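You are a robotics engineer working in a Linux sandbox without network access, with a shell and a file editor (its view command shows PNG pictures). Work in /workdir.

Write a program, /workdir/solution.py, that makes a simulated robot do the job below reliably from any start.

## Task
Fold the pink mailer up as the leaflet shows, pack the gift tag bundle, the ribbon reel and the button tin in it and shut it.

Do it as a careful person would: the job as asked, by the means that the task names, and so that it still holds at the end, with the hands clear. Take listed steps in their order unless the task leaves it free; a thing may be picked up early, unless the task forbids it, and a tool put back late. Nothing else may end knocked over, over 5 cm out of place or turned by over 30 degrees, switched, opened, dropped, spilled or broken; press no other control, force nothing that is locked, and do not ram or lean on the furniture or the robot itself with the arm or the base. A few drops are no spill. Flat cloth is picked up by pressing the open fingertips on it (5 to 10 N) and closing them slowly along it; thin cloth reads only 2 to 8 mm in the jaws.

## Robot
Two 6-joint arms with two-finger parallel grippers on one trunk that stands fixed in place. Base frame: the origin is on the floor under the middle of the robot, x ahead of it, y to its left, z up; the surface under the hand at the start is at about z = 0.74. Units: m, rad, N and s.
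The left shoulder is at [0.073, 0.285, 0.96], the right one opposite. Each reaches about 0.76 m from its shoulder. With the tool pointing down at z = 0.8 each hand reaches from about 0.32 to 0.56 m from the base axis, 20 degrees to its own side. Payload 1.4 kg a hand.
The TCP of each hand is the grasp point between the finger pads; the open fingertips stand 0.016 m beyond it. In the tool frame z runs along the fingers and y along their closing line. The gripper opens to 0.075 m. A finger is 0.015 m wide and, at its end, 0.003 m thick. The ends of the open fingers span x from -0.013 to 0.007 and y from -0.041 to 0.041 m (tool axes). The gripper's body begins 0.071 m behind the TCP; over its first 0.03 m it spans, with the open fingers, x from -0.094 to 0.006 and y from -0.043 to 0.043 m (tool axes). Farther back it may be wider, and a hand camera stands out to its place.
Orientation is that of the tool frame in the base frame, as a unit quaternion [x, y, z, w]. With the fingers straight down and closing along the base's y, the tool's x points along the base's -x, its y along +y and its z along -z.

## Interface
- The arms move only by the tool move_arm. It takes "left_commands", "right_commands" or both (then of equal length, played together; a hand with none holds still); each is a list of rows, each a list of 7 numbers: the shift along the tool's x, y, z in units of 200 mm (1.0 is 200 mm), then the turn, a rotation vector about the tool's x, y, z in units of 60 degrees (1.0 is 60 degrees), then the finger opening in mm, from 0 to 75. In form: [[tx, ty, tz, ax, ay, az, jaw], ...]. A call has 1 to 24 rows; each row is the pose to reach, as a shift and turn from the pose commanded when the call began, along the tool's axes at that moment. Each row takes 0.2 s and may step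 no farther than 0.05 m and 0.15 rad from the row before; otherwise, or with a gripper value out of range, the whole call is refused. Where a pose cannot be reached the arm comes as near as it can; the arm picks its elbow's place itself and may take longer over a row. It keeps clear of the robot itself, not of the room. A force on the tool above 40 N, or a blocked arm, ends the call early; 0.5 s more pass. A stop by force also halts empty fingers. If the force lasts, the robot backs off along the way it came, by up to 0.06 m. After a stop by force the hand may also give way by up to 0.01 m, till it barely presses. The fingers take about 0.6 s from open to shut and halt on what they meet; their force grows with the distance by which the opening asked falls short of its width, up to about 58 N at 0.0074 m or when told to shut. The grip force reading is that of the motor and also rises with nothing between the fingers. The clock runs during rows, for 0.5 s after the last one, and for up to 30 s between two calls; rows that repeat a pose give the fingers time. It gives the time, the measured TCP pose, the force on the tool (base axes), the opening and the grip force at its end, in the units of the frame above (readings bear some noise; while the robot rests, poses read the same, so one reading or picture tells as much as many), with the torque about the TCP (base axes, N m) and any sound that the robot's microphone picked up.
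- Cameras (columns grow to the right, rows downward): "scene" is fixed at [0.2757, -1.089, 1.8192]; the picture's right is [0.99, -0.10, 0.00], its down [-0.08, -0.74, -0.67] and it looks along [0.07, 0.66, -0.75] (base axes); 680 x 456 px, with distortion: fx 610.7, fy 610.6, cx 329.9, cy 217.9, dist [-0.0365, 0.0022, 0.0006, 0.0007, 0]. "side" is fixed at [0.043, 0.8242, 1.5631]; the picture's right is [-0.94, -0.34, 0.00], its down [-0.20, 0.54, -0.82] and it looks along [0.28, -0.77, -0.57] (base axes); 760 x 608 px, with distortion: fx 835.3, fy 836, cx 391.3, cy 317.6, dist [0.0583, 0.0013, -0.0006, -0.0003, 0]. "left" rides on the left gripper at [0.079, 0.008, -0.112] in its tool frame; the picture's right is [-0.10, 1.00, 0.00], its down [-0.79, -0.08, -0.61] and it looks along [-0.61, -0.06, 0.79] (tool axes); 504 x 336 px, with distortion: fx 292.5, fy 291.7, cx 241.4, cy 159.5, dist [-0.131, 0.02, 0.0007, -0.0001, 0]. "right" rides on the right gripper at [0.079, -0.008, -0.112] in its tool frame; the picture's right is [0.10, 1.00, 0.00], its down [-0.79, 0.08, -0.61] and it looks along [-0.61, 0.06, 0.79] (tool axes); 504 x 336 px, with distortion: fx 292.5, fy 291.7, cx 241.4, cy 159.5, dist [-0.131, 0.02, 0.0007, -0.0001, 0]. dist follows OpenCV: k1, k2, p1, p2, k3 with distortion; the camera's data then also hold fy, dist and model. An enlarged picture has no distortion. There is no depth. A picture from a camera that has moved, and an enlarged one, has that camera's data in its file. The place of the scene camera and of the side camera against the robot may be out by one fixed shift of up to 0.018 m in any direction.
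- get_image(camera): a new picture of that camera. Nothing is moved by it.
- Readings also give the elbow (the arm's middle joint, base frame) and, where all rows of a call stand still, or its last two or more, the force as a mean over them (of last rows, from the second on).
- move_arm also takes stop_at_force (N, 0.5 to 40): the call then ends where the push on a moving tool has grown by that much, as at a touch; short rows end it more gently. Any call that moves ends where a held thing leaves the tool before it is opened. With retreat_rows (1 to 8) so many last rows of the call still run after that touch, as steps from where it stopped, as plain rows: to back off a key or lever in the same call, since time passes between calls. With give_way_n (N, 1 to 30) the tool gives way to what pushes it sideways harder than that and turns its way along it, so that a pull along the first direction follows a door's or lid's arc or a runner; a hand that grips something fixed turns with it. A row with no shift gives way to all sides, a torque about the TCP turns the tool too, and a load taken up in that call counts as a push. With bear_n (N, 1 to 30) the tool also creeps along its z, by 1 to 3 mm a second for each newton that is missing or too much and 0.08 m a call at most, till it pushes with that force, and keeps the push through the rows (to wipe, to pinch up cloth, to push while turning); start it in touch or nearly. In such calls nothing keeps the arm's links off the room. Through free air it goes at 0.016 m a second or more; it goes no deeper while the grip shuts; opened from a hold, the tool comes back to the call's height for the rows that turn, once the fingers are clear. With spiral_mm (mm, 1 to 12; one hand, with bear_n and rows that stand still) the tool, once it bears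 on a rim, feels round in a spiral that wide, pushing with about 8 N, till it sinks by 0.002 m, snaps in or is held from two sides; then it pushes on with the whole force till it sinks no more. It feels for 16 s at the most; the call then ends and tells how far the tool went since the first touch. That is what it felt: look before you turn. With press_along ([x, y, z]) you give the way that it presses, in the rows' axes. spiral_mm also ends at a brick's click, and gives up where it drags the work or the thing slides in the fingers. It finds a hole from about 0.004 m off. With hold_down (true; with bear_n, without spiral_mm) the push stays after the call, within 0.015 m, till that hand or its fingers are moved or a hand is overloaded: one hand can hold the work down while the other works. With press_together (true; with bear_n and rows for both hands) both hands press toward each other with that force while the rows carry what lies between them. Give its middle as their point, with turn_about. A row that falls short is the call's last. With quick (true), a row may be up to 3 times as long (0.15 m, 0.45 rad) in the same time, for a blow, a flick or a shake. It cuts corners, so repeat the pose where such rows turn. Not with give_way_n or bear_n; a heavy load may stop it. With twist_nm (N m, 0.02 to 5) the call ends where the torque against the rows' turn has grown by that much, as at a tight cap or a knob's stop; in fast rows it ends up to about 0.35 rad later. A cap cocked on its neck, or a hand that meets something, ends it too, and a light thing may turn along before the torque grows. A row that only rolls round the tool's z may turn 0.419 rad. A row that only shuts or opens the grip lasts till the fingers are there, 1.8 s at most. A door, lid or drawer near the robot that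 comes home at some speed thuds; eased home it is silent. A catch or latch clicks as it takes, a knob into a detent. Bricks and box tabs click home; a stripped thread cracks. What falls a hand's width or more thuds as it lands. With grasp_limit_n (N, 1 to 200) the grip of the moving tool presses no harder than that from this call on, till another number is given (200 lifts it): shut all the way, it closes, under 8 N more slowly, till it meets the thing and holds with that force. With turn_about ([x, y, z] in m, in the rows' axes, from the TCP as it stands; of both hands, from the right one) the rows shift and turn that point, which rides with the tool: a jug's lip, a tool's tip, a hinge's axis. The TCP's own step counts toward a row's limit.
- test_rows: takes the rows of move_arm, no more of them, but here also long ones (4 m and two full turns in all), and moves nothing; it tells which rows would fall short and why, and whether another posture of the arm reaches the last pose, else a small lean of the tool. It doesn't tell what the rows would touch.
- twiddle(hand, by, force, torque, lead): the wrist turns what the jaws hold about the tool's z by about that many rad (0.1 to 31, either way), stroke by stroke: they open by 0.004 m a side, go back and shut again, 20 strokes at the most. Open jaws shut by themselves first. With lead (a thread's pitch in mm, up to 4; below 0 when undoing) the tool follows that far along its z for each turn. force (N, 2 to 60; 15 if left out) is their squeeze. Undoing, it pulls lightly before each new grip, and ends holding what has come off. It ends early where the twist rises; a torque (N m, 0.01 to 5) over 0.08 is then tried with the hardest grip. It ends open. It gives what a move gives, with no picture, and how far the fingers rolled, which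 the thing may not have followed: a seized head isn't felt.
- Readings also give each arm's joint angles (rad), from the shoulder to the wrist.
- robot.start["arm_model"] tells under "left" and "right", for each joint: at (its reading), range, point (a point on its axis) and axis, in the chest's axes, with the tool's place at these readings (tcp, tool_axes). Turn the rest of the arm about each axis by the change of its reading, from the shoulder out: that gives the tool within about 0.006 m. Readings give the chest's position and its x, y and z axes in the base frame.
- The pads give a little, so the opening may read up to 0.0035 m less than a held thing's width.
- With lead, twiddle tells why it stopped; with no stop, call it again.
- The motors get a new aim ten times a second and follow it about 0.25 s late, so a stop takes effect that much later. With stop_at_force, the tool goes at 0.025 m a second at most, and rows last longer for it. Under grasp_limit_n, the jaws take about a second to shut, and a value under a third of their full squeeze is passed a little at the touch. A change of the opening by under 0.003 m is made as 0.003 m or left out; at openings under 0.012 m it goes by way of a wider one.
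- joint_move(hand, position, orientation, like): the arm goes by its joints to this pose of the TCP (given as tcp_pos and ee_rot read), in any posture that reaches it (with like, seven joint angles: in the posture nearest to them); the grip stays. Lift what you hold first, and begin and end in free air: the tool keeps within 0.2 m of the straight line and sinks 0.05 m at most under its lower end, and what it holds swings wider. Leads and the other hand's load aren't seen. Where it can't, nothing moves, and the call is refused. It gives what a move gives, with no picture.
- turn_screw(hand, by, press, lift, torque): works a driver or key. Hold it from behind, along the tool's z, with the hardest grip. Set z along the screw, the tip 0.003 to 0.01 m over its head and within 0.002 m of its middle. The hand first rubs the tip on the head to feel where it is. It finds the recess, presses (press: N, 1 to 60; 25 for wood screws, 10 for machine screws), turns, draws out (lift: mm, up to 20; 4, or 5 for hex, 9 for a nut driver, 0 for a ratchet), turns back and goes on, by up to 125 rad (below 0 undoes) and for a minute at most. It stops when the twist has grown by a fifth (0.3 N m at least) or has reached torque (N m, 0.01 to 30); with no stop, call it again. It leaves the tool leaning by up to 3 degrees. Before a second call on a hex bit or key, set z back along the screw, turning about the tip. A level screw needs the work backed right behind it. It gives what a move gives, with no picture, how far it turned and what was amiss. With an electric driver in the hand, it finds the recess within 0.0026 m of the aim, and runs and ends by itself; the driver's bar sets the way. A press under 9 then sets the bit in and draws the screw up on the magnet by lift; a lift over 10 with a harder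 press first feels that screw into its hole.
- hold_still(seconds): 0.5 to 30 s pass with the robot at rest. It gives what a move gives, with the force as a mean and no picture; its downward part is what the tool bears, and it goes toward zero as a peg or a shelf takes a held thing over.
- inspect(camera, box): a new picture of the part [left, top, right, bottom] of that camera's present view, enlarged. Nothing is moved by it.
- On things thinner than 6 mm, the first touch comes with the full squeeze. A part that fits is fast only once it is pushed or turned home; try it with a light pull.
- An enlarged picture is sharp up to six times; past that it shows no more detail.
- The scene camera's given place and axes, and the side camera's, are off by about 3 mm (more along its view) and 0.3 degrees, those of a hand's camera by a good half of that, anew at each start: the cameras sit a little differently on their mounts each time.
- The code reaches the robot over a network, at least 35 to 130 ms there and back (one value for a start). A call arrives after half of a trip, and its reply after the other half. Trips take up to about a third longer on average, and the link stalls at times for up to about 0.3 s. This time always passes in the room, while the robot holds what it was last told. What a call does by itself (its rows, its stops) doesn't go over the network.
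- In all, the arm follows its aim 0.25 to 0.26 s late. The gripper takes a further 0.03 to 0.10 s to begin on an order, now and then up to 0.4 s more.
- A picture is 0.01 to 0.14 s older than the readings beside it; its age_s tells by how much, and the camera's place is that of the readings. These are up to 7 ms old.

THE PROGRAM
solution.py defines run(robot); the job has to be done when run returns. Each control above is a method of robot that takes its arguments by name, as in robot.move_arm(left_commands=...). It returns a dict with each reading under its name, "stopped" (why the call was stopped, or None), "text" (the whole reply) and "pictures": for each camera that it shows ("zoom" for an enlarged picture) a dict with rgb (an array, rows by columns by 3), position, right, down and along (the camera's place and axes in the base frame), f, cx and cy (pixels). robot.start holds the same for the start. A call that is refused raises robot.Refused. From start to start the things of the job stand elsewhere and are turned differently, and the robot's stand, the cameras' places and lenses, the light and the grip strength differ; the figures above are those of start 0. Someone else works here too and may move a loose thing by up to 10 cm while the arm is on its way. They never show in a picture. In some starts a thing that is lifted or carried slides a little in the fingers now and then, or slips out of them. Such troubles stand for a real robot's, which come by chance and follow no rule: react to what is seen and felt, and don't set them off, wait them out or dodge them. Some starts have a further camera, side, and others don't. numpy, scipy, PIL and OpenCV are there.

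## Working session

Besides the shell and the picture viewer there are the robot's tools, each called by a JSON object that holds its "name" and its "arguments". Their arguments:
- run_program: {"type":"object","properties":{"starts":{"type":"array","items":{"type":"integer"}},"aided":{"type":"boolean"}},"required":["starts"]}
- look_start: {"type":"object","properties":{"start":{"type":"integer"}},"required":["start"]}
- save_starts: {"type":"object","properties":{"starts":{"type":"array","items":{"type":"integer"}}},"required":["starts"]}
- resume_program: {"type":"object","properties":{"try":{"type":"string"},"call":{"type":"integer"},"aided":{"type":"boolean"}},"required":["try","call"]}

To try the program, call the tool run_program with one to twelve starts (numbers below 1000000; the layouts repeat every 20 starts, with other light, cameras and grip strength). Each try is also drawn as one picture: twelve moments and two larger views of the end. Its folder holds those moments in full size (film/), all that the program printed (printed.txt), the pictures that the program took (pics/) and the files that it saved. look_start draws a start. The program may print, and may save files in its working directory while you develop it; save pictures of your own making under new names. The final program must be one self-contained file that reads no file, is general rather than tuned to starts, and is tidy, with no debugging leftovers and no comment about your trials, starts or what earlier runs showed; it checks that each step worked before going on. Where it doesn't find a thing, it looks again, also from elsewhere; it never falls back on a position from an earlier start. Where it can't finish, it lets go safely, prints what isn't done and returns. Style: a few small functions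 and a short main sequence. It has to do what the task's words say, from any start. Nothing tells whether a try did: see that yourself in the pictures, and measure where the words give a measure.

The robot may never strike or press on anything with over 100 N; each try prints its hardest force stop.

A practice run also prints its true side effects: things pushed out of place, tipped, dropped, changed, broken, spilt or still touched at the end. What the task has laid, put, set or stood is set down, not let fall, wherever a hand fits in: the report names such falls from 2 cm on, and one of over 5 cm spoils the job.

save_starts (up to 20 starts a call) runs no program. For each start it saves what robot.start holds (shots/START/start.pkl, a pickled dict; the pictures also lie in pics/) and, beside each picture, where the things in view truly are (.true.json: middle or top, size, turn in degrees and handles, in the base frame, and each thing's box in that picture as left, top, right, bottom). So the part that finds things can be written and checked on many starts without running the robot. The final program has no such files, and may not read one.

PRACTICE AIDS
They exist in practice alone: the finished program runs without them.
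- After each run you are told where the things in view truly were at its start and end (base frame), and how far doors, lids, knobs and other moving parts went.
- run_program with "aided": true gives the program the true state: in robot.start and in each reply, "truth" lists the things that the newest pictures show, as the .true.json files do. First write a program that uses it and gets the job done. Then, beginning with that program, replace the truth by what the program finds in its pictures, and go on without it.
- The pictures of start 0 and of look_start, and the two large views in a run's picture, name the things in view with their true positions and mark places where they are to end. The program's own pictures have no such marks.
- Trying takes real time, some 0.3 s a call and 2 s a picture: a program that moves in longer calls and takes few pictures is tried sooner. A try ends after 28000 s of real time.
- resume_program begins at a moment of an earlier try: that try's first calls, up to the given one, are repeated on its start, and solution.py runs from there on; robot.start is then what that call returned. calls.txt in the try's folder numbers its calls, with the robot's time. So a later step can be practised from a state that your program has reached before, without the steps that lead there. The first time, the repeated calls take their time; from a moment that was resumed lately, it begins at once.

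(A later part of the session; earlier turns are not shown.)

```bash
cd /workdir/dev; cat box.py vis.py
```

```text
def mirrored(half):
    return half + [(u, -v) for u, v in half[::-1]]


CARD = 0.003
PANELS = {
    'base': (None, (51.3, 0), (-1, 0), mirrored([(-51.3, 93.2), (51.3, 93.2)])),
    'front': ('base', (-51.3, 0), (-1, 0), mirrored([(-94.2, 0), (-95.6, 5.3), (-99.4, 9.1), (-104.7, 10.5), (-104.7, 91), (-51.3, 91)])[:-1]),
    'back': ('base', (51.3, 0), (1, 0), mirrored([(51.3, 91), (104.7, 91)])),
    'lid': ('back', (104.7, 0), (1, 0), mirrored([(104.7, 83), (205, 83)])),
    'flap': ('lid', (204, 0), (1, 0), mirrored([(204, 78), (230, 78), (241, 75), (249, 67), (252, 56)]))}
for tag, s in (('L', 1), ('R', -1)):
    ear = [(102.2, 90), (100.5, 112.7), (86, 138), (57.3, 138), (54.3, 134.3), (54.3, 90)]
    for name, parent, hinge, outline in (
            ('front ear', 'front', 90, [(-u, v) for u, v in ear]),
            ('back ear', 'back', 90, ear),
            ('outer', 'base', 93.2, [(-53.2, 93.2), (-53.2, 146.3), (53.2, 146.3), (53.2, 93.2)]),
            ('top', 'outer' + tag, 146.3, [(-49, 146.3), (-49, 153.3), (49, 153.3), (49, 146.3)]),
            ('inner', 'top' + tag, 153.3, [(-49, 153.3), (-46, 204.7), (46, 204.7), (49, 153.3)]),
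            ('wing', 'lid', 82, [(108.7, 82), (111, 94.3), (119, 105), (133.8, 116.5), (150, 125.8), (183.5, 125.8), (198, 82)])):
        PANELS[name + tag] = (parent, (0, s * hinge), (0, s), [(u, s * v) for u, v in outline])


def frames(angles):
    """Where each panel lies in the mailer's frame for these hinge angles (degrees); the base's own is its tilt off the table."""
    F = {}
    for name, (parent, hinge, out, _) in PANELS.items():
        F[name] = F.get(parent, np.eye(4)) @ about(np.r_[hinge, 1.5] / 1000, rot(np.cross([*out, 0], Z), angles.get(name, 0)))
    return F


TABLE = 0.74
HIDDEN = -0.125


def within(outline, p):
    """Which of the points p lie inside a polygon."""
    a = np.array(outline) / 1000
    b = np.roll(a, -1, 0)
    y = p[:, 1:2]
    x = a[:, 0] + (y - a[:, 1]) * (b[:, 0] - a[:, 0]) / (b[:, 1] - a[:, 1] + 1e-12)
    return (((a[:, 1] > y) != (b[:, 1] > y)) & (p[:, :1] < x)).sum(1) % 2 == 1


def rim(outline, step=0.004):
    """Points along a polygon and their outward normals."""
    corners = np.array(outline) / 1000
    P, N = [], []
    for a, b in zip(corners, np.roll(corners, -1, 0)):
        n = int(np.linalg.norm(b - a) / step)
        P += [a + (b - a) * (i + 0.5) / n for i in range(n)]
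        N += [unit([(b - a)[1], (a - b)[0]])] * n if n else []
    P, N = np.array(P), np.array(N)
    N[within(outline, P + 1e-4 * N)] *= -1
    return np.c_[P, 0 * P[:, 0]], np.c_[N, 0 * N[:, 0]]


def make_rims():
    """Per panel: rim points, their normals, and which of them lie on a crease."""
    rims = {}
    for name, panel in PANELS.items():
        P, N = rim(panel[3])
        crease = np.any([within(other[3], P + 0.0005 * N) for other in PANELS.values()], 0)
        rims[name] = P, N, crease
    return rims


RIMS = make_rims()


def hangs_on(name, hinge):
    return name is not None and (name == hinge or hangs_on(PANELS[name][0], hinge))


def first_hit(eye, P, F):
    """How far along the rays from eye to P (1 at P) the nearest panel lies."""
    best = np.full(len(P), np.inf)
    for name, T in F.items():
        e, p = app(inv(T), eye), app(inv(T), P)
        t = (e[2] - CARD / 2) / (e[2] - p[:, 2] + 1e-12)
        hit = (t > 0) & within(PANELS[name][3], e + t[:, None] * (p - e))
        best[hit] = np.minimum(best[hit], t[hit])
    return best


def edges_seen(eye, B, angles):
    """The card's edges that show from eye: panel, place, normal, and whether more card lies behind them."""
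    F = {name: B @ T for name, T in frames(angles).items()}
    parts = []
    for name, T in F.items():
        P, N, crease = RIMS[name]
        e = app(inv(T), eye)
        P = P + Z * CARD * (e[2] > 0)
        square = np.abs(e[2] - P[:, 2]) > 0.12 * np.linalg.norm(e - P, axis=1)
        parts.append((np.full(len(P), name, object), app(T, P), N @ T[:3, :3].T, np.cross(Z, N) @ T[:3, :3].T, crease, square))
    names, P, N, along, crease, square = (np.concatenate(x) for x in zip(*parts))
    far = np.linalg.norm(P - eye, axis=1)
    across = np.cross(along, P - eye)
    shown = (first_hit(eye, P - 0.002 * N, F) - 1) * far > -0.004
    N = across * (np.sign((across * N).sum(1)) / np.linalg.norm(across, axis=1))[:, None]
    beyond = first_hit(eye, P + 0.004 * N, F)
    backed = np.isfinite(beyond)
    keep = square & shown & ~(backed & (crease | ((beyond - 1) * far < 0.008)))
    return names[keep], P[keep], N[keep], backed[keep]


def redness(rgb):
    f = cv2.GaussianBlur(rgb.astype(np.float32), (0, 0), 0.7)
    return f[..., 0] - f[..., 1]


def pink(rgb):
    """Where a picture shows the mailer's colour."""
    r, g, b = np.moveaxis(cv2.GaussianBlur(rgb.astype(np.float32), (0, 0), 1.0), -1, 0)
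    return (r - g > 0.12 * r + 4) & (r - g < 0.5 * r) & (b - g > -0.3 * (r - g)) & (b < r)


def carried(cam, T):
    """The camera after the rigid motion T."""
    return {**cam, 'position': app(T, cam['position']), **{k: T[:3, :3] @ cam[k] for k in ('right', 'down', 'along')}}


def ahead(cam, P):
    V = P - cam['position']
    return V @ cam['along'] > 0.6 * np.linalg.norm(V, axis=-1)


def sample(image, u):
    u = u.astype(np.float32)
    return cv2.remap(image, u[..., 0], u[..., 1], cv2.INTER_LINEAR, borderValue=np.nan)


def match_edges(cam, B, angles, reach):
    """Looks across each expected edge for the real one. Per edge point: its panel, its place,
    the direction across it, the shift found (m), whether one was found, and the size of a pixel there."""
    names, P, N, backed = edges_seen(cam['position'], B, angles)
    H, W = cam['red'].shape
    keep = ahead(cam, P) & (np.abs(project(cam, P) - [W / 2, H / 2]) < [W / 2 - 3, H / 2 - 3]).all(1)
    keep &= sample(cam['hint'], project(cam, P - 0.003 * N)[None])[0] != HIDDEN
    if keep.sum() < 5:
        return None
    names, P, N, backed = names[keep], P[keep], N[keep], backed[keep]
    pixel = np.maximum((P - cam['position']) @ cam['along'] / cam['f'], 0.0004)
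    s = np.arange(-reach - 0.004, reach + 0.004, 0.0003)
    profile = sample(cam['red'], project(cam, P[:, None] + N[:, None] * s[:, None]))
    k = int(np.clip(np.median(pixel) * 1.5 / 0.0003, 2, 8))
    inner, outer, s = profile[:, :-2 * k], profile[:, 2 * k:], s[k:-k]
    step = np.nan_to_num(np.where(backed[:, None], np.abs(inner - outer), inner - outer) / (np.maximum(inner, outer).clip(0) + 12))
    best = np.argmax(step * (1 - 0.5 * (s / (reach + 0.001)) ** 2).clip(0) * (np.nan_to_num(inner) > 0.3 * cam['level']), 1)
    near = (np.abs(np.arange(len(s)) - best[:, None]) <= k) * np.nan_to_num(np.abs(inner - outer)) ** 3
    found = step[np.arange(len(P)), best] > np.where(backed, 0.12, 0.25)
    return names, P, N, near @ s / (near.sum(1) + 1e-9), found, pixel


def fit_mailer(cams, B, angles, loose, slack=(0.01, 0.1), reaches=(0.012, 0.008, 0.005, 0.003, 0.002)):
    """Fits the mailer's place and its loose hinges {name: doubt in degrees} to the pictures. Each camera may be off by
    its 'doubt'. Gives the place, the angles, the cameras' corrections and information, and the share of each panel's edge found."""
    hinges = list(loose)
    m = 3 + len(hinges)
    sigma = np.r_[slack[0], slack[0], slack[1], np.radians([loose[h] for h in hinges]),
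                  np.concatenate([np.repeat(c['doubt'], 3) for c in cams])]
    x = np.zeros(len(sigma))

    def state():
        return (nudge(np.r_[x[:2], 0, 0, 0, x[2]], B[:3, 3]) @ B,
                {**angles, **{h: angles.get(h, 0) + np.degrees(d) for h, d in zip(hinges, x[3:])}},
                [nudge(x[m + 6 * i:m + 6 * i + 6], c['position']) for i, c in enumerate(cams)])
    for reach in reaches:
        place, now, shifts = state()
        F, rows = frames(now), []
        for i, (cam, shift) in enumerate(zip(cams, shifts)):
            seen = match_edges(carried(cam, shift), place, now, reach)
            if seen is None:
                continue
            names, P, N, d, found, pixel = seen
            J = np.zeros((len(P), len(x)))
            J[:, :2], J[:, 2] = N[:, :2], np.cross(P - place[:3, 3], N)[:, 2]
            for j, h in enumerate(hinges):
                T, (_, at, out, _) = place @ F[h], PANELS[h]
                moved = np.isin(names, [n for n in PANELS if hangs_on(n, h)])
                J[:, 3 + j] = moved * (np.cross(P - app(T, np.r_[at, 1.5] / 1000), N) @ T[:3, :3] @ np.cross([*out, 0], Z))
            J[:, m + 6 * i:m + 6 * i + 6] = -np.c_[N, np.cross(P - app(shift, cam['position']), N)]
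            rows.append((names, J, d + J @ x, found, pixel))
        if not rows:
            return B, angles, shifts, np.diag(sigma ** -2), {}
        names, J, d, found, pixel = (np.concatenate(r) for r in zip(*rows))
        scale = np.maximum(reach / 4, 0.0003 + 0.5 * pixel)
        for _ in range(6):
            w = found / (1 + ((d - J @ x) / scale) ** 2) ** 2 / (2 * scale) ** 2
            info = J.T @ (J * w[:, None]) + np.diag(sigma ** -2)
            x = np.linalg.solve(info, J.T @ (w * d))
    good = found & (np.abs(d - J @ x) < 2 * scale)
    return (*state(), info, {n: (good[names == n].sum(), (names == n).sum()) for n in set(names)})


def table_map(cam, image, xs, ys, z):
    """The picture laid out on a level plane: rows run along x, columns along y; NaN where it isn't seen."""
    P = np.stack([*np.meshgrid(xs, ys, indexing='ij'), np.full((len(xs), len(ys)), z)], -1)
    return sample(image.astype(np.float32), np.where(ahead(cam, P)[..., None], project(cam, P), -9))


def find_mailer(cams, angles, near=None):
    """The mailer's rough place, by its colour and outline."""
    cell, n = 0.004, 80
    centre, span, turns = ((0.42, 0, TABLE), (0.3, 0.4), np.arange(-180, 180, 4)) if near is None else (
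        near[:3, 3], (0.13, 0.13), heading(near) + np.arange(-40, 41, 2))
    xs, ys = (c + np.arange(-s - n * cell, s + n * cell, cell) for c, s in zip(centre, span))
    maps = [np.nan_to_num(table_map(cam, cam['hint'], xs, ys, TABLE)) for cam in cams]
    corners = [app(T, np.c_[PANELS[name][3], [1.5] * len(PANELS[name][3])] / 1000) for name, T in frames(angles).items()]
    best = (-np.inf,)
    for turn in turns:
        score = 0
        for cam, hints in zip(cams, maps):
            eye, shape = cam['position'] - centre, np.zeros((2 * n + 1, 2 * n + 1), np.float32)
            for P in corners:
                P = P @ rot(Z, turn).T
                shadow = eye + (P - eye) * eye[2] / (eye[2] - P[:, 2:]).clip(0.02)
                cv2.fillPoly(shape, [np.int32((shadow[:, 1::-1] / cell + n) * 16)], 1, shift=4)
            score = score + cv2.matchTemplate(hints, 1.6 * shape - 0.6 * cv2.dilate(shape, np.ones((9, 9))), cv2.TM_CCORR)
        _, value, _, (j, i) = cv2.minMaxLoc(score)
        best = max(best, (value, xs[i + n], ys[j + n], turn))
    return pose([best[1], best[2], TABLE], rot(Z, best[3]))


def prepared(cam, shift, doubt):
    """A picture with its camera at its corrected place, and what the searches need of it."""
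    cam = carried({**cam, **{k: np.array(cam[k], float) for k in ('position', 'right', 'down', 'along')}}, shift)
    red, mask = redness(cam['rgb']), pink(cam['rgb'])
    hint = np.where(mask, 1, np.where(cv2.blur(cam['rgb'], (3, 3)).max(2) < 55, HIDDEN, -0.6)).astype(np.float32)
    return {**cam, 'red': red, 'hint': hint, 'level': np.median(red[mask]) if mask.any() else 40, 'doubt': doubt}


def tally(share, hinge='base'):
    """How many edge points were found on the panels that hang on a hinge, and how many were looked for."""
    return np.sum([(0, 1)] + [counts for name, counts in share.items() if hangs_on(name, hinge)], 0)
```

```bash
cd /workdir; grep -n "raise_base\|CK\|FAILED\|thing" runs/088_start158/log.txt | cut -c1-170 | head -70
```

```text
3:  26 thing find tag 0.89 (357.0 300.0 141.0) (354.0 294.0 140) z8
4:  26 thing find reel 0.80 (249.0 -232.0 0.0) (241.0 -234.0 152) z8
5:  26 thing find tin 0.79 False (258.0 -353.0 28) z8
6:  31 thing find tin 0.81 (267.0 -353.0 0.0) (258.0 -353.0 28) z8
7:  33 thing sight reel 0.59 (251.0 -231.0 0.0) (241.0 -234.0 152) z8
8:  43 thing find tag 0.89 (357.0 299.0 141.0) (354.0 294.0 140) z8
9:  43 thing find reel 0.82 (376.0 -328.0 0.0) (366.0 -331.0 152) z8
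10:  43 thing find tin 0.79 False (258.0 -353.0 28) z8
11:  48 thing find tin 0.81 (267.0 -353.0 0.0) (258.0 -353.0 28) z8
12:  50 thing sight tag 0.90 (361.0 299.0 141.0) (354.0 294.0 140) z8
13:  60 thing find tag 0.88 (365.0 332.0 141.0) (364.0 326.0 139) z8
14:  60 thing find reel 0.82 (375.0 -328.0 0.0) (366.0 -331.0 152) z8
15:  60 thing find tin 0.80 False (258.0 -353.0 28) z8
16:  65 thing find tin 0.81 (267.0 -353.0 0.0) (258.0 -353.0 28) z8
21: 102 CK ck1_102 fold the front and back walls t=103
28: 158 CK ck1_158 raise_base t=169
29: 159 ~raise_base:1055 L (88 41 30) e(-2 11 -5) F(0 0 4) w0.0
30: 160 ~raise_base:1056 L (90 26 8) e(0 -4 3) F(0 -1 4) w0.0
31: 161 ~raise_base:1057 L (90 37 1) e(-0 6 -4) F(1 -3 14) w0.0
32: 162 ~raise_base:1058 R (-128 -26 23) e(-8 -1 -2) F(1 -0 4) w0.0
33: 163 ~raise_base:1059 R (-115 -26 7) e(2 -1 0) F(1 -1 4) w0.0
34: 164 ~raise_base:1060 R (-117 -25 7) e(0 0 0) F(1 -1 2) w0.0
35: 165 ~raise_base:1061 R (-102 -25 7) e(-2 -0 1) F(-7 -1 5) w0.0
36: 167 ~raise_base:1063 R (51 -31 150) e(22 -6 8) F(-9 1 -2) w0.0
37: 168 ~raise_base:1064 R (-71 -70 151) e(4 0 1) F(-6 4 -2) w0.0
38: 169 ~raise_base:1065 L (92 26 123) e(2 -5 3) F(1 0 -5) w0.0
39: 174 look raise_base/look (323.8 12.6 43.3) err(-0.3 -0.7 -0.5) base=8/8 front=25/? back=8/8
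40: 174 CK ck1_174 raise_base t=199
41: 175 ~raise_base:1055 L (89 41 32) e(-1 11 -3) F(0 -1 4) w0.0
42: 176 ~raise_base:1056 L (91 29 6) e(1 -1 1) F(2 0 3) w0.0
43: 177 ~raise_base:1057 L (91 35 2) e(1 4 -3) F(2 -1 13) w0.0
44: 178 ~raise_base:1058 R (-125 -24 24) e(-5 1 -1) F(1 -2 3) w0.0
45: 179 ~raise_base:1059 R (-113 -26 8) e(4 -1 1) F(0 -1 3) w0.0
46: 180 ~raise_base:1060 R (-119 -25 7) e(-2 -0 -0) F(-1 -0 3) w0.0
47: 181 ~raise_base:1060 R (-117 -25 7) e(0 -0 0) F(-0 -0 3) w0.0
48: 182 ~raise_base:1061 R (-98 -26 9) e(2 -1 3) F(-7 -0 5) w0.0
49: 184 ~raise_base:1063 R (52 -30 150) e(23 -5 8) F(-9 2 -2) w0.0
50: 185 ~raise_base:1064 R (-69 -71 152) e(6 -1 2) F(-5 4 -1) w0.0
51: 186 ~raise_base:1065 L (94 26 123) e(4 -4 3) F(1 0 -4) w0.0
52: 191 look raise_base/look (323.9 12.2 43.5) err(-0.3 -1.1 -0.3) base=9/9 front=26/? back=9/9
53: 191 CK ck1_191 raise_base t=229
54: 192 ~raise_base:1055 L (89 41 31) e(-1 11 -4) F(-0 -0 3) w0.0
55: 193 ~raise_base:1056 L (91 31 5) e(1 0 0) F(0 0 4) w0.0
56: 194 ~raise_base:1057 L (90 35 2) e(-0 5 -3) F(0 1 15) w0.0
57: 195 ~raise_base:1058 R (-125 -25 25) e(-5 0 -0) F(-1 -1 3) w0.0
58: 196 ~raise_base:1059 R (-115 -25 8) e(2 0 1) F(0 -2 3) w0.0
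59: 197 ~raise_base:1060 R (-121 -25 6) e(-4 0 -1) F(-1 -0 2) w0.0
60: 198 ~raise_base:1060 R (-117 -25 7) e(-0 -0 -0) F(3 -2 -3) w0.0
61: 199 ~raise_base:1061 R (-98 -26 8) e(2 -1 2) F(-8 -0 3) w0.0
62: 201 ~raise_base:1063 R (53 -30 151) e(24 -5 9) F(-9 2 -2) w0.0
63: 202 ~raise_base:1064 R (-70 -70 151) e(5 -0 1) F(-6 4 -2) w0.0
64: 203 ~raise_base:1065 L (93 27 123) e(3 -4 3) F(0 -0 -5) w0.0
65: 208 look raise_base/look (323.8 12.0 43.6) err(0.2 -0.4 -0.2) base=10/9 front=26/? back=9/9
66: 210 FAILED the back crease does not give @ fold_walls t=258 real=442 iR=-0 beL=0 tR=1 oL=1 tL=-1 feR=0 oR=0 iL=-1 wL=0 feL=0 back=9 base=9
```

```bash
cd /workdir/dev; cat geo.py; cat dry.py | head -60; grep -l "robot's own\|robot itself\|own body\|near the robot" ../runs/*/log.txt | tail; grep -h "out of reach\|body" ../runs/08[2-8]*/log.txt | cut -c1-220 | sort | uniq -c | sort -rn | head -20
```

```text
def line(a,b,r,n): return [[*(np.array(a,float)+(np.array(b,float)-a)*s),r] for s in np.linspace(0,1,n)]
def tool_spheres(jaw,sign):
    S=[]
    for s in(1,-1):
        for z in(1.5,5,9,14,20,27,35,44,54,64,73):
            r=np.interp(z,[0,28,55,75],[3,6.5,15,22])/2;back=np.interp(z,[0,28,55,66,73],[-7.5,-31,-55,-70,-98]);y=s*(jaw/2+r)
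            S+=line([6-r,y,-z],[back+r,y,-z],r,int((6-back)/(2.2*r))+2)
    nf=len(S)
    for x in(-82,-57,-31,-6):
        for y in(-30,0,30): S.append([x,y,-95,13])
    S+=line([-44,0,-125],[-44,0,-195],29,4)+[[-84,0,-118,15]]+line([-10,0,-144],[80,8*sign,-144],6,8)+[[88,8*sign,-142,17]]
    return np.array(S)/1000,nf
def spheres(a,q,jaw):
    T,P,A=a.chain(q);T=T@TIP;S,nf=tool_spheres(jaw,a.sign);S[:,:3]=app(T,S[:,:3])
    W=app(T,[-.044,0,-.184]);out=A[4]*np.sign(A[4]@(P[4]-W))
    f=unit(P[2]-P[3])
    E=line(W+out*.045,W+out*.075,0.03,2)+line(P[3]-A[3]*.012,P[3]+A[3]*.012,.034,2)+line(P[3]+f*.04,P[2],.035,7)
    lab=['finger']*nf+['rail']*12+['cyl']*5+['cam']*9+['j5']*2+['j4']*2+['fore']*7
    return np.vstack([S,E]),lab
def clearance(S1,S2):
    D=np.linalg.norm(S1[:,None,:3]-S2[None,:,:3],axis=2)-S1[:,None,3]-S2[None,:,3]
    i,j=np.unravel_index(D.argmin(),D.shape);return D[i,j],i,j
def panel_dist(S,B,ang):
    out={}
    for n,F in frames(ang).items():
        p=app(inv(B@F),S[:,:3])*1000;poly=np.array(PANELS[n][3],np.float32)
        d=np.array([max(0,-cv2.pointPolygonTest(poly,(float(a),float(b)),True)) for a,b in p[:,:2]])
        out[n]=np.hypot(d,p[:,2]-1.5)-1.5-S[:,3]*1000
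    return out
def check(rig,B,poses,ang={},label='',near=12):
    """poses {arm:(T,jaw)}"""
    SS={};s=label
    for a,(T,jaw) in poses.items():
        q,e=a.ik(T,np.radians([-40*a.sign,50,90,40,90,0]),tool=TIP);S,lab=spheres(a,q,jaw);SS[a]=S
        s+=' | %s'%a.side[0].upper()
        if e[0]>.001 or e[1]>.02: s+=' UNREACH(%.0fmm %.0fdeg)'%(e[0]*1e3,np.degrees(e[1]))
        m=np.degrees(np.minimum(q-a.range[:,0],a.range[:,1]-q));
        if m.min()<18: s+=' J%d:%.0f'%(m.argmin()+1,m.min())
        h=(S[:,2]-S[:,3]-.74)*1000;h[:lab.index('rail')//2][:8]=99;k=[i for i in range(len(S)) if lab[i]!='finger'];i=k[h[k].argmin()]
        if h[i]<30: s+=' table:%s %.0f'%(lab[i],h[i])
        d=(np.hypot(np.maximum(S[:,0]-.15,0),np.maximum(np.abs(S[:,2]-.895)-.025,0))-S[:,3])*1000
        if d.min()<35: s+=' slab:%s %.0f'%(lab[d.argmin()],d.min())
        for n,d in panel_dist(S,B,ang).items():
            i=d.argmin()
            if d[i]<near: s+=' %s:%s@%.0f %.0f'%(n,lab[i],-1000*app(inv(T),S[i,:3])[2],d[i])
    if len(SS)==2:
        d,i,j=clearance(*SS.values());s+=' || arms %.0f %s/%s'%(d*1000,lab[i],lab[j])
    print(s)
def margin(a,T):
    """least joint margin in degrees (negative: beyond), ignoring limits in IK"""
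    q0,_=a.ik(T,np.radians([-40*a.sign,50,90,40,90,0]),tool=TIP)
    q,e=a.ik(T,q0,limits=False,tool=TIP)
    if e[0]>.002 or e[1]>.03: return -99
    return np.degrees(np.minimum(q-a.range[:,0],a.range[:,1]-q)).min()
def poly_dist(poly,p):
    a=np.array(poly,float);b=np.roll(a,-1,0);d=b-a
    t=(((p[:,None]-a)*d).sum(2)/(d*d).sum(1).clip(1e-9)).clip(0,1)
    D=np.linalg.norm(p[:,None]-a-t[...,None]*d,axis=2).min(1)
    return np.where(within(poly,p/1000),0,D)
def panel_dist(S,B,ang):
    out={}
    for n,F in frames(ang).items():
        p=app(inv(B@F),S[:,:3])*1000
        out[n]=np.hypot(poly_dist(PANELS[n][3],p[:,:2]),p[:,2]-1.5)-1.5-S[:,3]*1000
    return out
FOOT=.61
def scores(a,T,jaw,B,ang,work=(),other=None,skip=()):
    """named clearances; the work panels may be touched by the fingertip only"""
    q,e=a.ik(T,np.radians([-40*a.sign,50,90,40,90,0]),tool=TIP)
    if e[0]>.001 or e[1]>.02: return {'ik':-50-np.degrees(e[1])}
    S,lab=spheres(a,q,jaw);lab=np.array(lab);depth=-1000*app(inv(T),S[:,:3])[:,2]
    m=np.degrees(np.minimum(q-a.range[:,0],a.range[:,1]-q));o={'J%d'%(m.argmin()+1):m.min()*1.5-8}
    body=lab!='finger'
    o['table']=((S[:,2]-S[:,3]-.74)*1000)[body].min()-20
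    o['slab']=((np.hypot(np.maximum(S[:,0]-.15,0),np.maximum(np.abs(S[:,2]-.895)-.025,0))-S[:,3])*1000).min()-30
    o['leaf']=(((FOOT-S[:,0])*.883+(S[:,2]-.74)*.47-S[:,3])*1000).min()-10
    for n,d in panel_dist(S,B,ang).items():
        if n in skip: continue
        if n in work: d=np.where(depth>12,d+12*(1-depth/60).clip(0),99)
        o[n+':'+lab[d.argmin()]]=d.min()
    if other is not None:
        d,i,j=clearance(S,other);o['arm:'+lab[i]]=d*1000-22
    return o
def worst(o,k=2): return ' '.join('%s=%.0f'%kv for kv in sorted(o.items(),key=lambda kv:kv[1])[:k])
def body(a,T,jaw): return spheres(a,a.ik(T,np.radians([-40*a.sign,50,90,40,90,0]),tool=TIP)[0],jaw)[0]
SLACK={'finger':20,'rail':11,'cyl':16,'cam':14,'j5':15,'j4':15,'fore':15}
def chest(S,lab):
    dx=S[:,0]-.147;dz=np.maximum(S[:,2]-.855,.803-S[:,2])
    return (np.hypot(dx.clip(0),dz.clip(0))+np.maximum(dx,dz).clip(None,0)-S[:,3])*1000-np.array([SLACK[l] for l in lab])
# offline dry run: python3 dry.py foot [first step] ; reports the least clearances per routine
exec(open('/workdir/dev/off.py').read())
import traceback,collections
FOOT=float(sys.argv[1]);EDGE=FOOT-.405
REP=collections.OrderedDict();SWEPT=[];ROWS=[0]
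Arm.lag=lambda s,q:np.zeros((2,6))
FLEX=FLEX*0
_plan=Arm.plan
def plan(s,path,push):
    s.real=_plan(s,path,0*push);return _plan(s,path,push)
Arm.plan=plan
def who():
    n=[f.name for f in traceback.extract_stack() if f.filename in('job.py','main.py','cal.py') and f.name not in('<lambda>','until','fold','stroke','carry')]
    return '/'.join(n[-2:]) if n[-1] in('stand_by','pinch','release','slide','bend','step_aside','roll') else n[-1]
def play(self,commands,jaws={},carry=False,**o):
    w=who();rep=REP.setdefault(w,{});n=len(next(iter(commands.values())));ROWS[0]+=n+2.5
    for i in range(n):
        for a,q in commands.items():
            a.qc=q[i];r=a.real[min(i,len(a.real)-1)] if a.real else a.q;step=np.degrees(np.abs(r-a.q).max());rep['jump']=min(rep.get('jump',(99,))[0],30-step),a.tag
            a.q=r;a.jaw=jaws[a][i] if a in jaws else a.jaw;a.width=max(a.jaw,3 if w not in('pick','put_in') else job.thing-1.5);a.read=a.cmd=a.fk(a.q)
        if i%2 and i<n-1: continue
        SS={a:spheres(a,a.q,a.jaw) for a in self.arms}
        def note(k,v,txt):
            if v<rep.get(k,(1e9,))[0]: rep[k]=(v,txt+(' '+str((app(inv(job.B),a.tip()[:3,3])*1000).round()) if k in('slab','leaf','box') or w=='put_in' else ''))
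        CC={a:spheres(a,a.qc,a.jaw)[0] for a in self.arms};d,p,r=min(clearance(SS[L][0],SS[R][0]),clearance(CC[L],CC[R]));note('arms',d*1000-22,SS[L][1][p]+'/'+SS[R][1][r])
        for a in commands:
            S,lab=SS[a];lab=np.array(lab);m=np.degrees(np.minimum(a.qc-a.range[:,0],a.range[:,1]-a.qc));note('joint',m.min(),a.tag+'J%d'%(m.argmin()+1))
            note('askew',10-np.degrees(gap(a.tip(),a.goal)[1]) if i==n-1 else 99,a.tag)
            h=np.where(lab!='finger',(S[:,2]-S[:,3]-.74)*1000,999);note('table',h.min()-10,a.tag+lab[h.argmin()])
            h=np.minimum(chest(S,lab),chest(CC[a],lab));note('slab',h.min(),a.tag+lab[h.argmin()])
            h=((FOOT-S[:,0])*.883+(S[:,2]-.74)*.47-S[:,3])*1000;note('leaf',h.min(),a.tag+lab[h.argmin()])
            SWEPT.append(S[S[:,2]-S[:,3]<.74+.030])
            if o.get('_free') or w.endswith(('stand_by','step_aside','put_in','pick')):
                for pn,d in panel_dist(S,job.B,job.angles).items():
                    if (not w.endswith('stand_by') or i>0) and not(pn=='base' and w=='put_in'): note('box'+lab[d.argmin()]*(w=='put_in'),d.min(),a.tag+lab[d.argmin()]+':'+pn)
        if job.angles['front']>0 and w!='fold_front':
            P=np.concatenate([app(job.B@T,RIMS[k][0]) for k,T in frames(job.angles).items()]);note('boxleaf',(((FOOT-P[:,0])*.883+(P[:,2]-.74)*.47)*1000).min(),'')
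            P=P[P[:,2]<.76];SWEPT.append(np.c_[P[::3],np.zeros(len(P[::3]))]);note('edge',(job.B[0,3]-EDGE)*1000-30,'')
    for a in commands: a.real=[]
    return True
Rig.play=play
_move=Rig.move
def move(self,paths,*a,**k):
    if k.get('free'): k['_free']=True
    return _move(self,paths,*a,**k)
Rig.move=move
Rig.settle=lambda *a,**k:None
Rig.clicks=property(lambda s:time.time(),lambda s,v:None)
Eyes.measure=lambda s,B,angles,before,loose:(B,{**angles,'lid':91} if angles['lid']==75 else dict(angles))
Eyes.sight=lambda s,a:None
Eyes.calibrate=lambda s:np.zeros(0)
Eyes.align=Eyes.around=lambda *a:None
find_mailer=lambda *a:pose([float(sys.argv[2]) if len(sys.argv)>2 else EDGE+.1,float(sys.argv[3]) if len(sys.argv)>3 else -.05,TABLE],rot(Z,float(sys.argv[4]) if len(sys.argv)>4 else 15))
find_leaflet=lambda c:FOOT
job=Job(FakeRobot);L,R=job.rig.arms;job.B=find_mailer()
WORLD={n:pose([x,y,TABLE],rot(Z,t)) for n,(x,y,t) in zip(THINGS,eval(sys.argv[5]) if len(sys.argv)>5 else ((EDGE+.2,.35,40),(EDGE+.1,-.36,0),(EDGE+.27,-.33,0)))};IN=set()
find_thing=lambda c,n,*a,**k:WORLD[n]
Eyes.hand=lambda *a:None
lid_angle=lambda *a:90
covered=lambda c,B:time.time()*1e9
      1  467 HEARD put_in/jaws right hand out of reach, approached as far as the arm can row 1 (row 1: the arm can't take that pose from this posture; short by 0.0 m and
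      1  427 HEARD put_in/jaws left hand out of reach, approached as far as the arm can row 1 (row 1: the arm can't take that pose from this posture; short by 0.0 m and
      1  424 HEARD put_in/jaws left hand out of reach, approached as far as the arm can row 1 (row 1: the arm can't take that pose from this posture; short by 0.0 m and
      1  175 HEARD flip_front/jaws right hand out of reach, approached as far as the arm can row 1 (row 1: the arm can't take that pose from this posture; short by 0.0 m and
      1  130 HEARD flip_front/jaws right hand out of reach, approached as far as the arm can row 1 (row 1: the arm can't take that pose from this posture; short by 0.0 m and
      1   88 HEARD flip_front/jaws right hand out of reach, approached as far as the arm can row 1 (row 1: the arm can't take that pose from this posture; short by 0.0 m and
```

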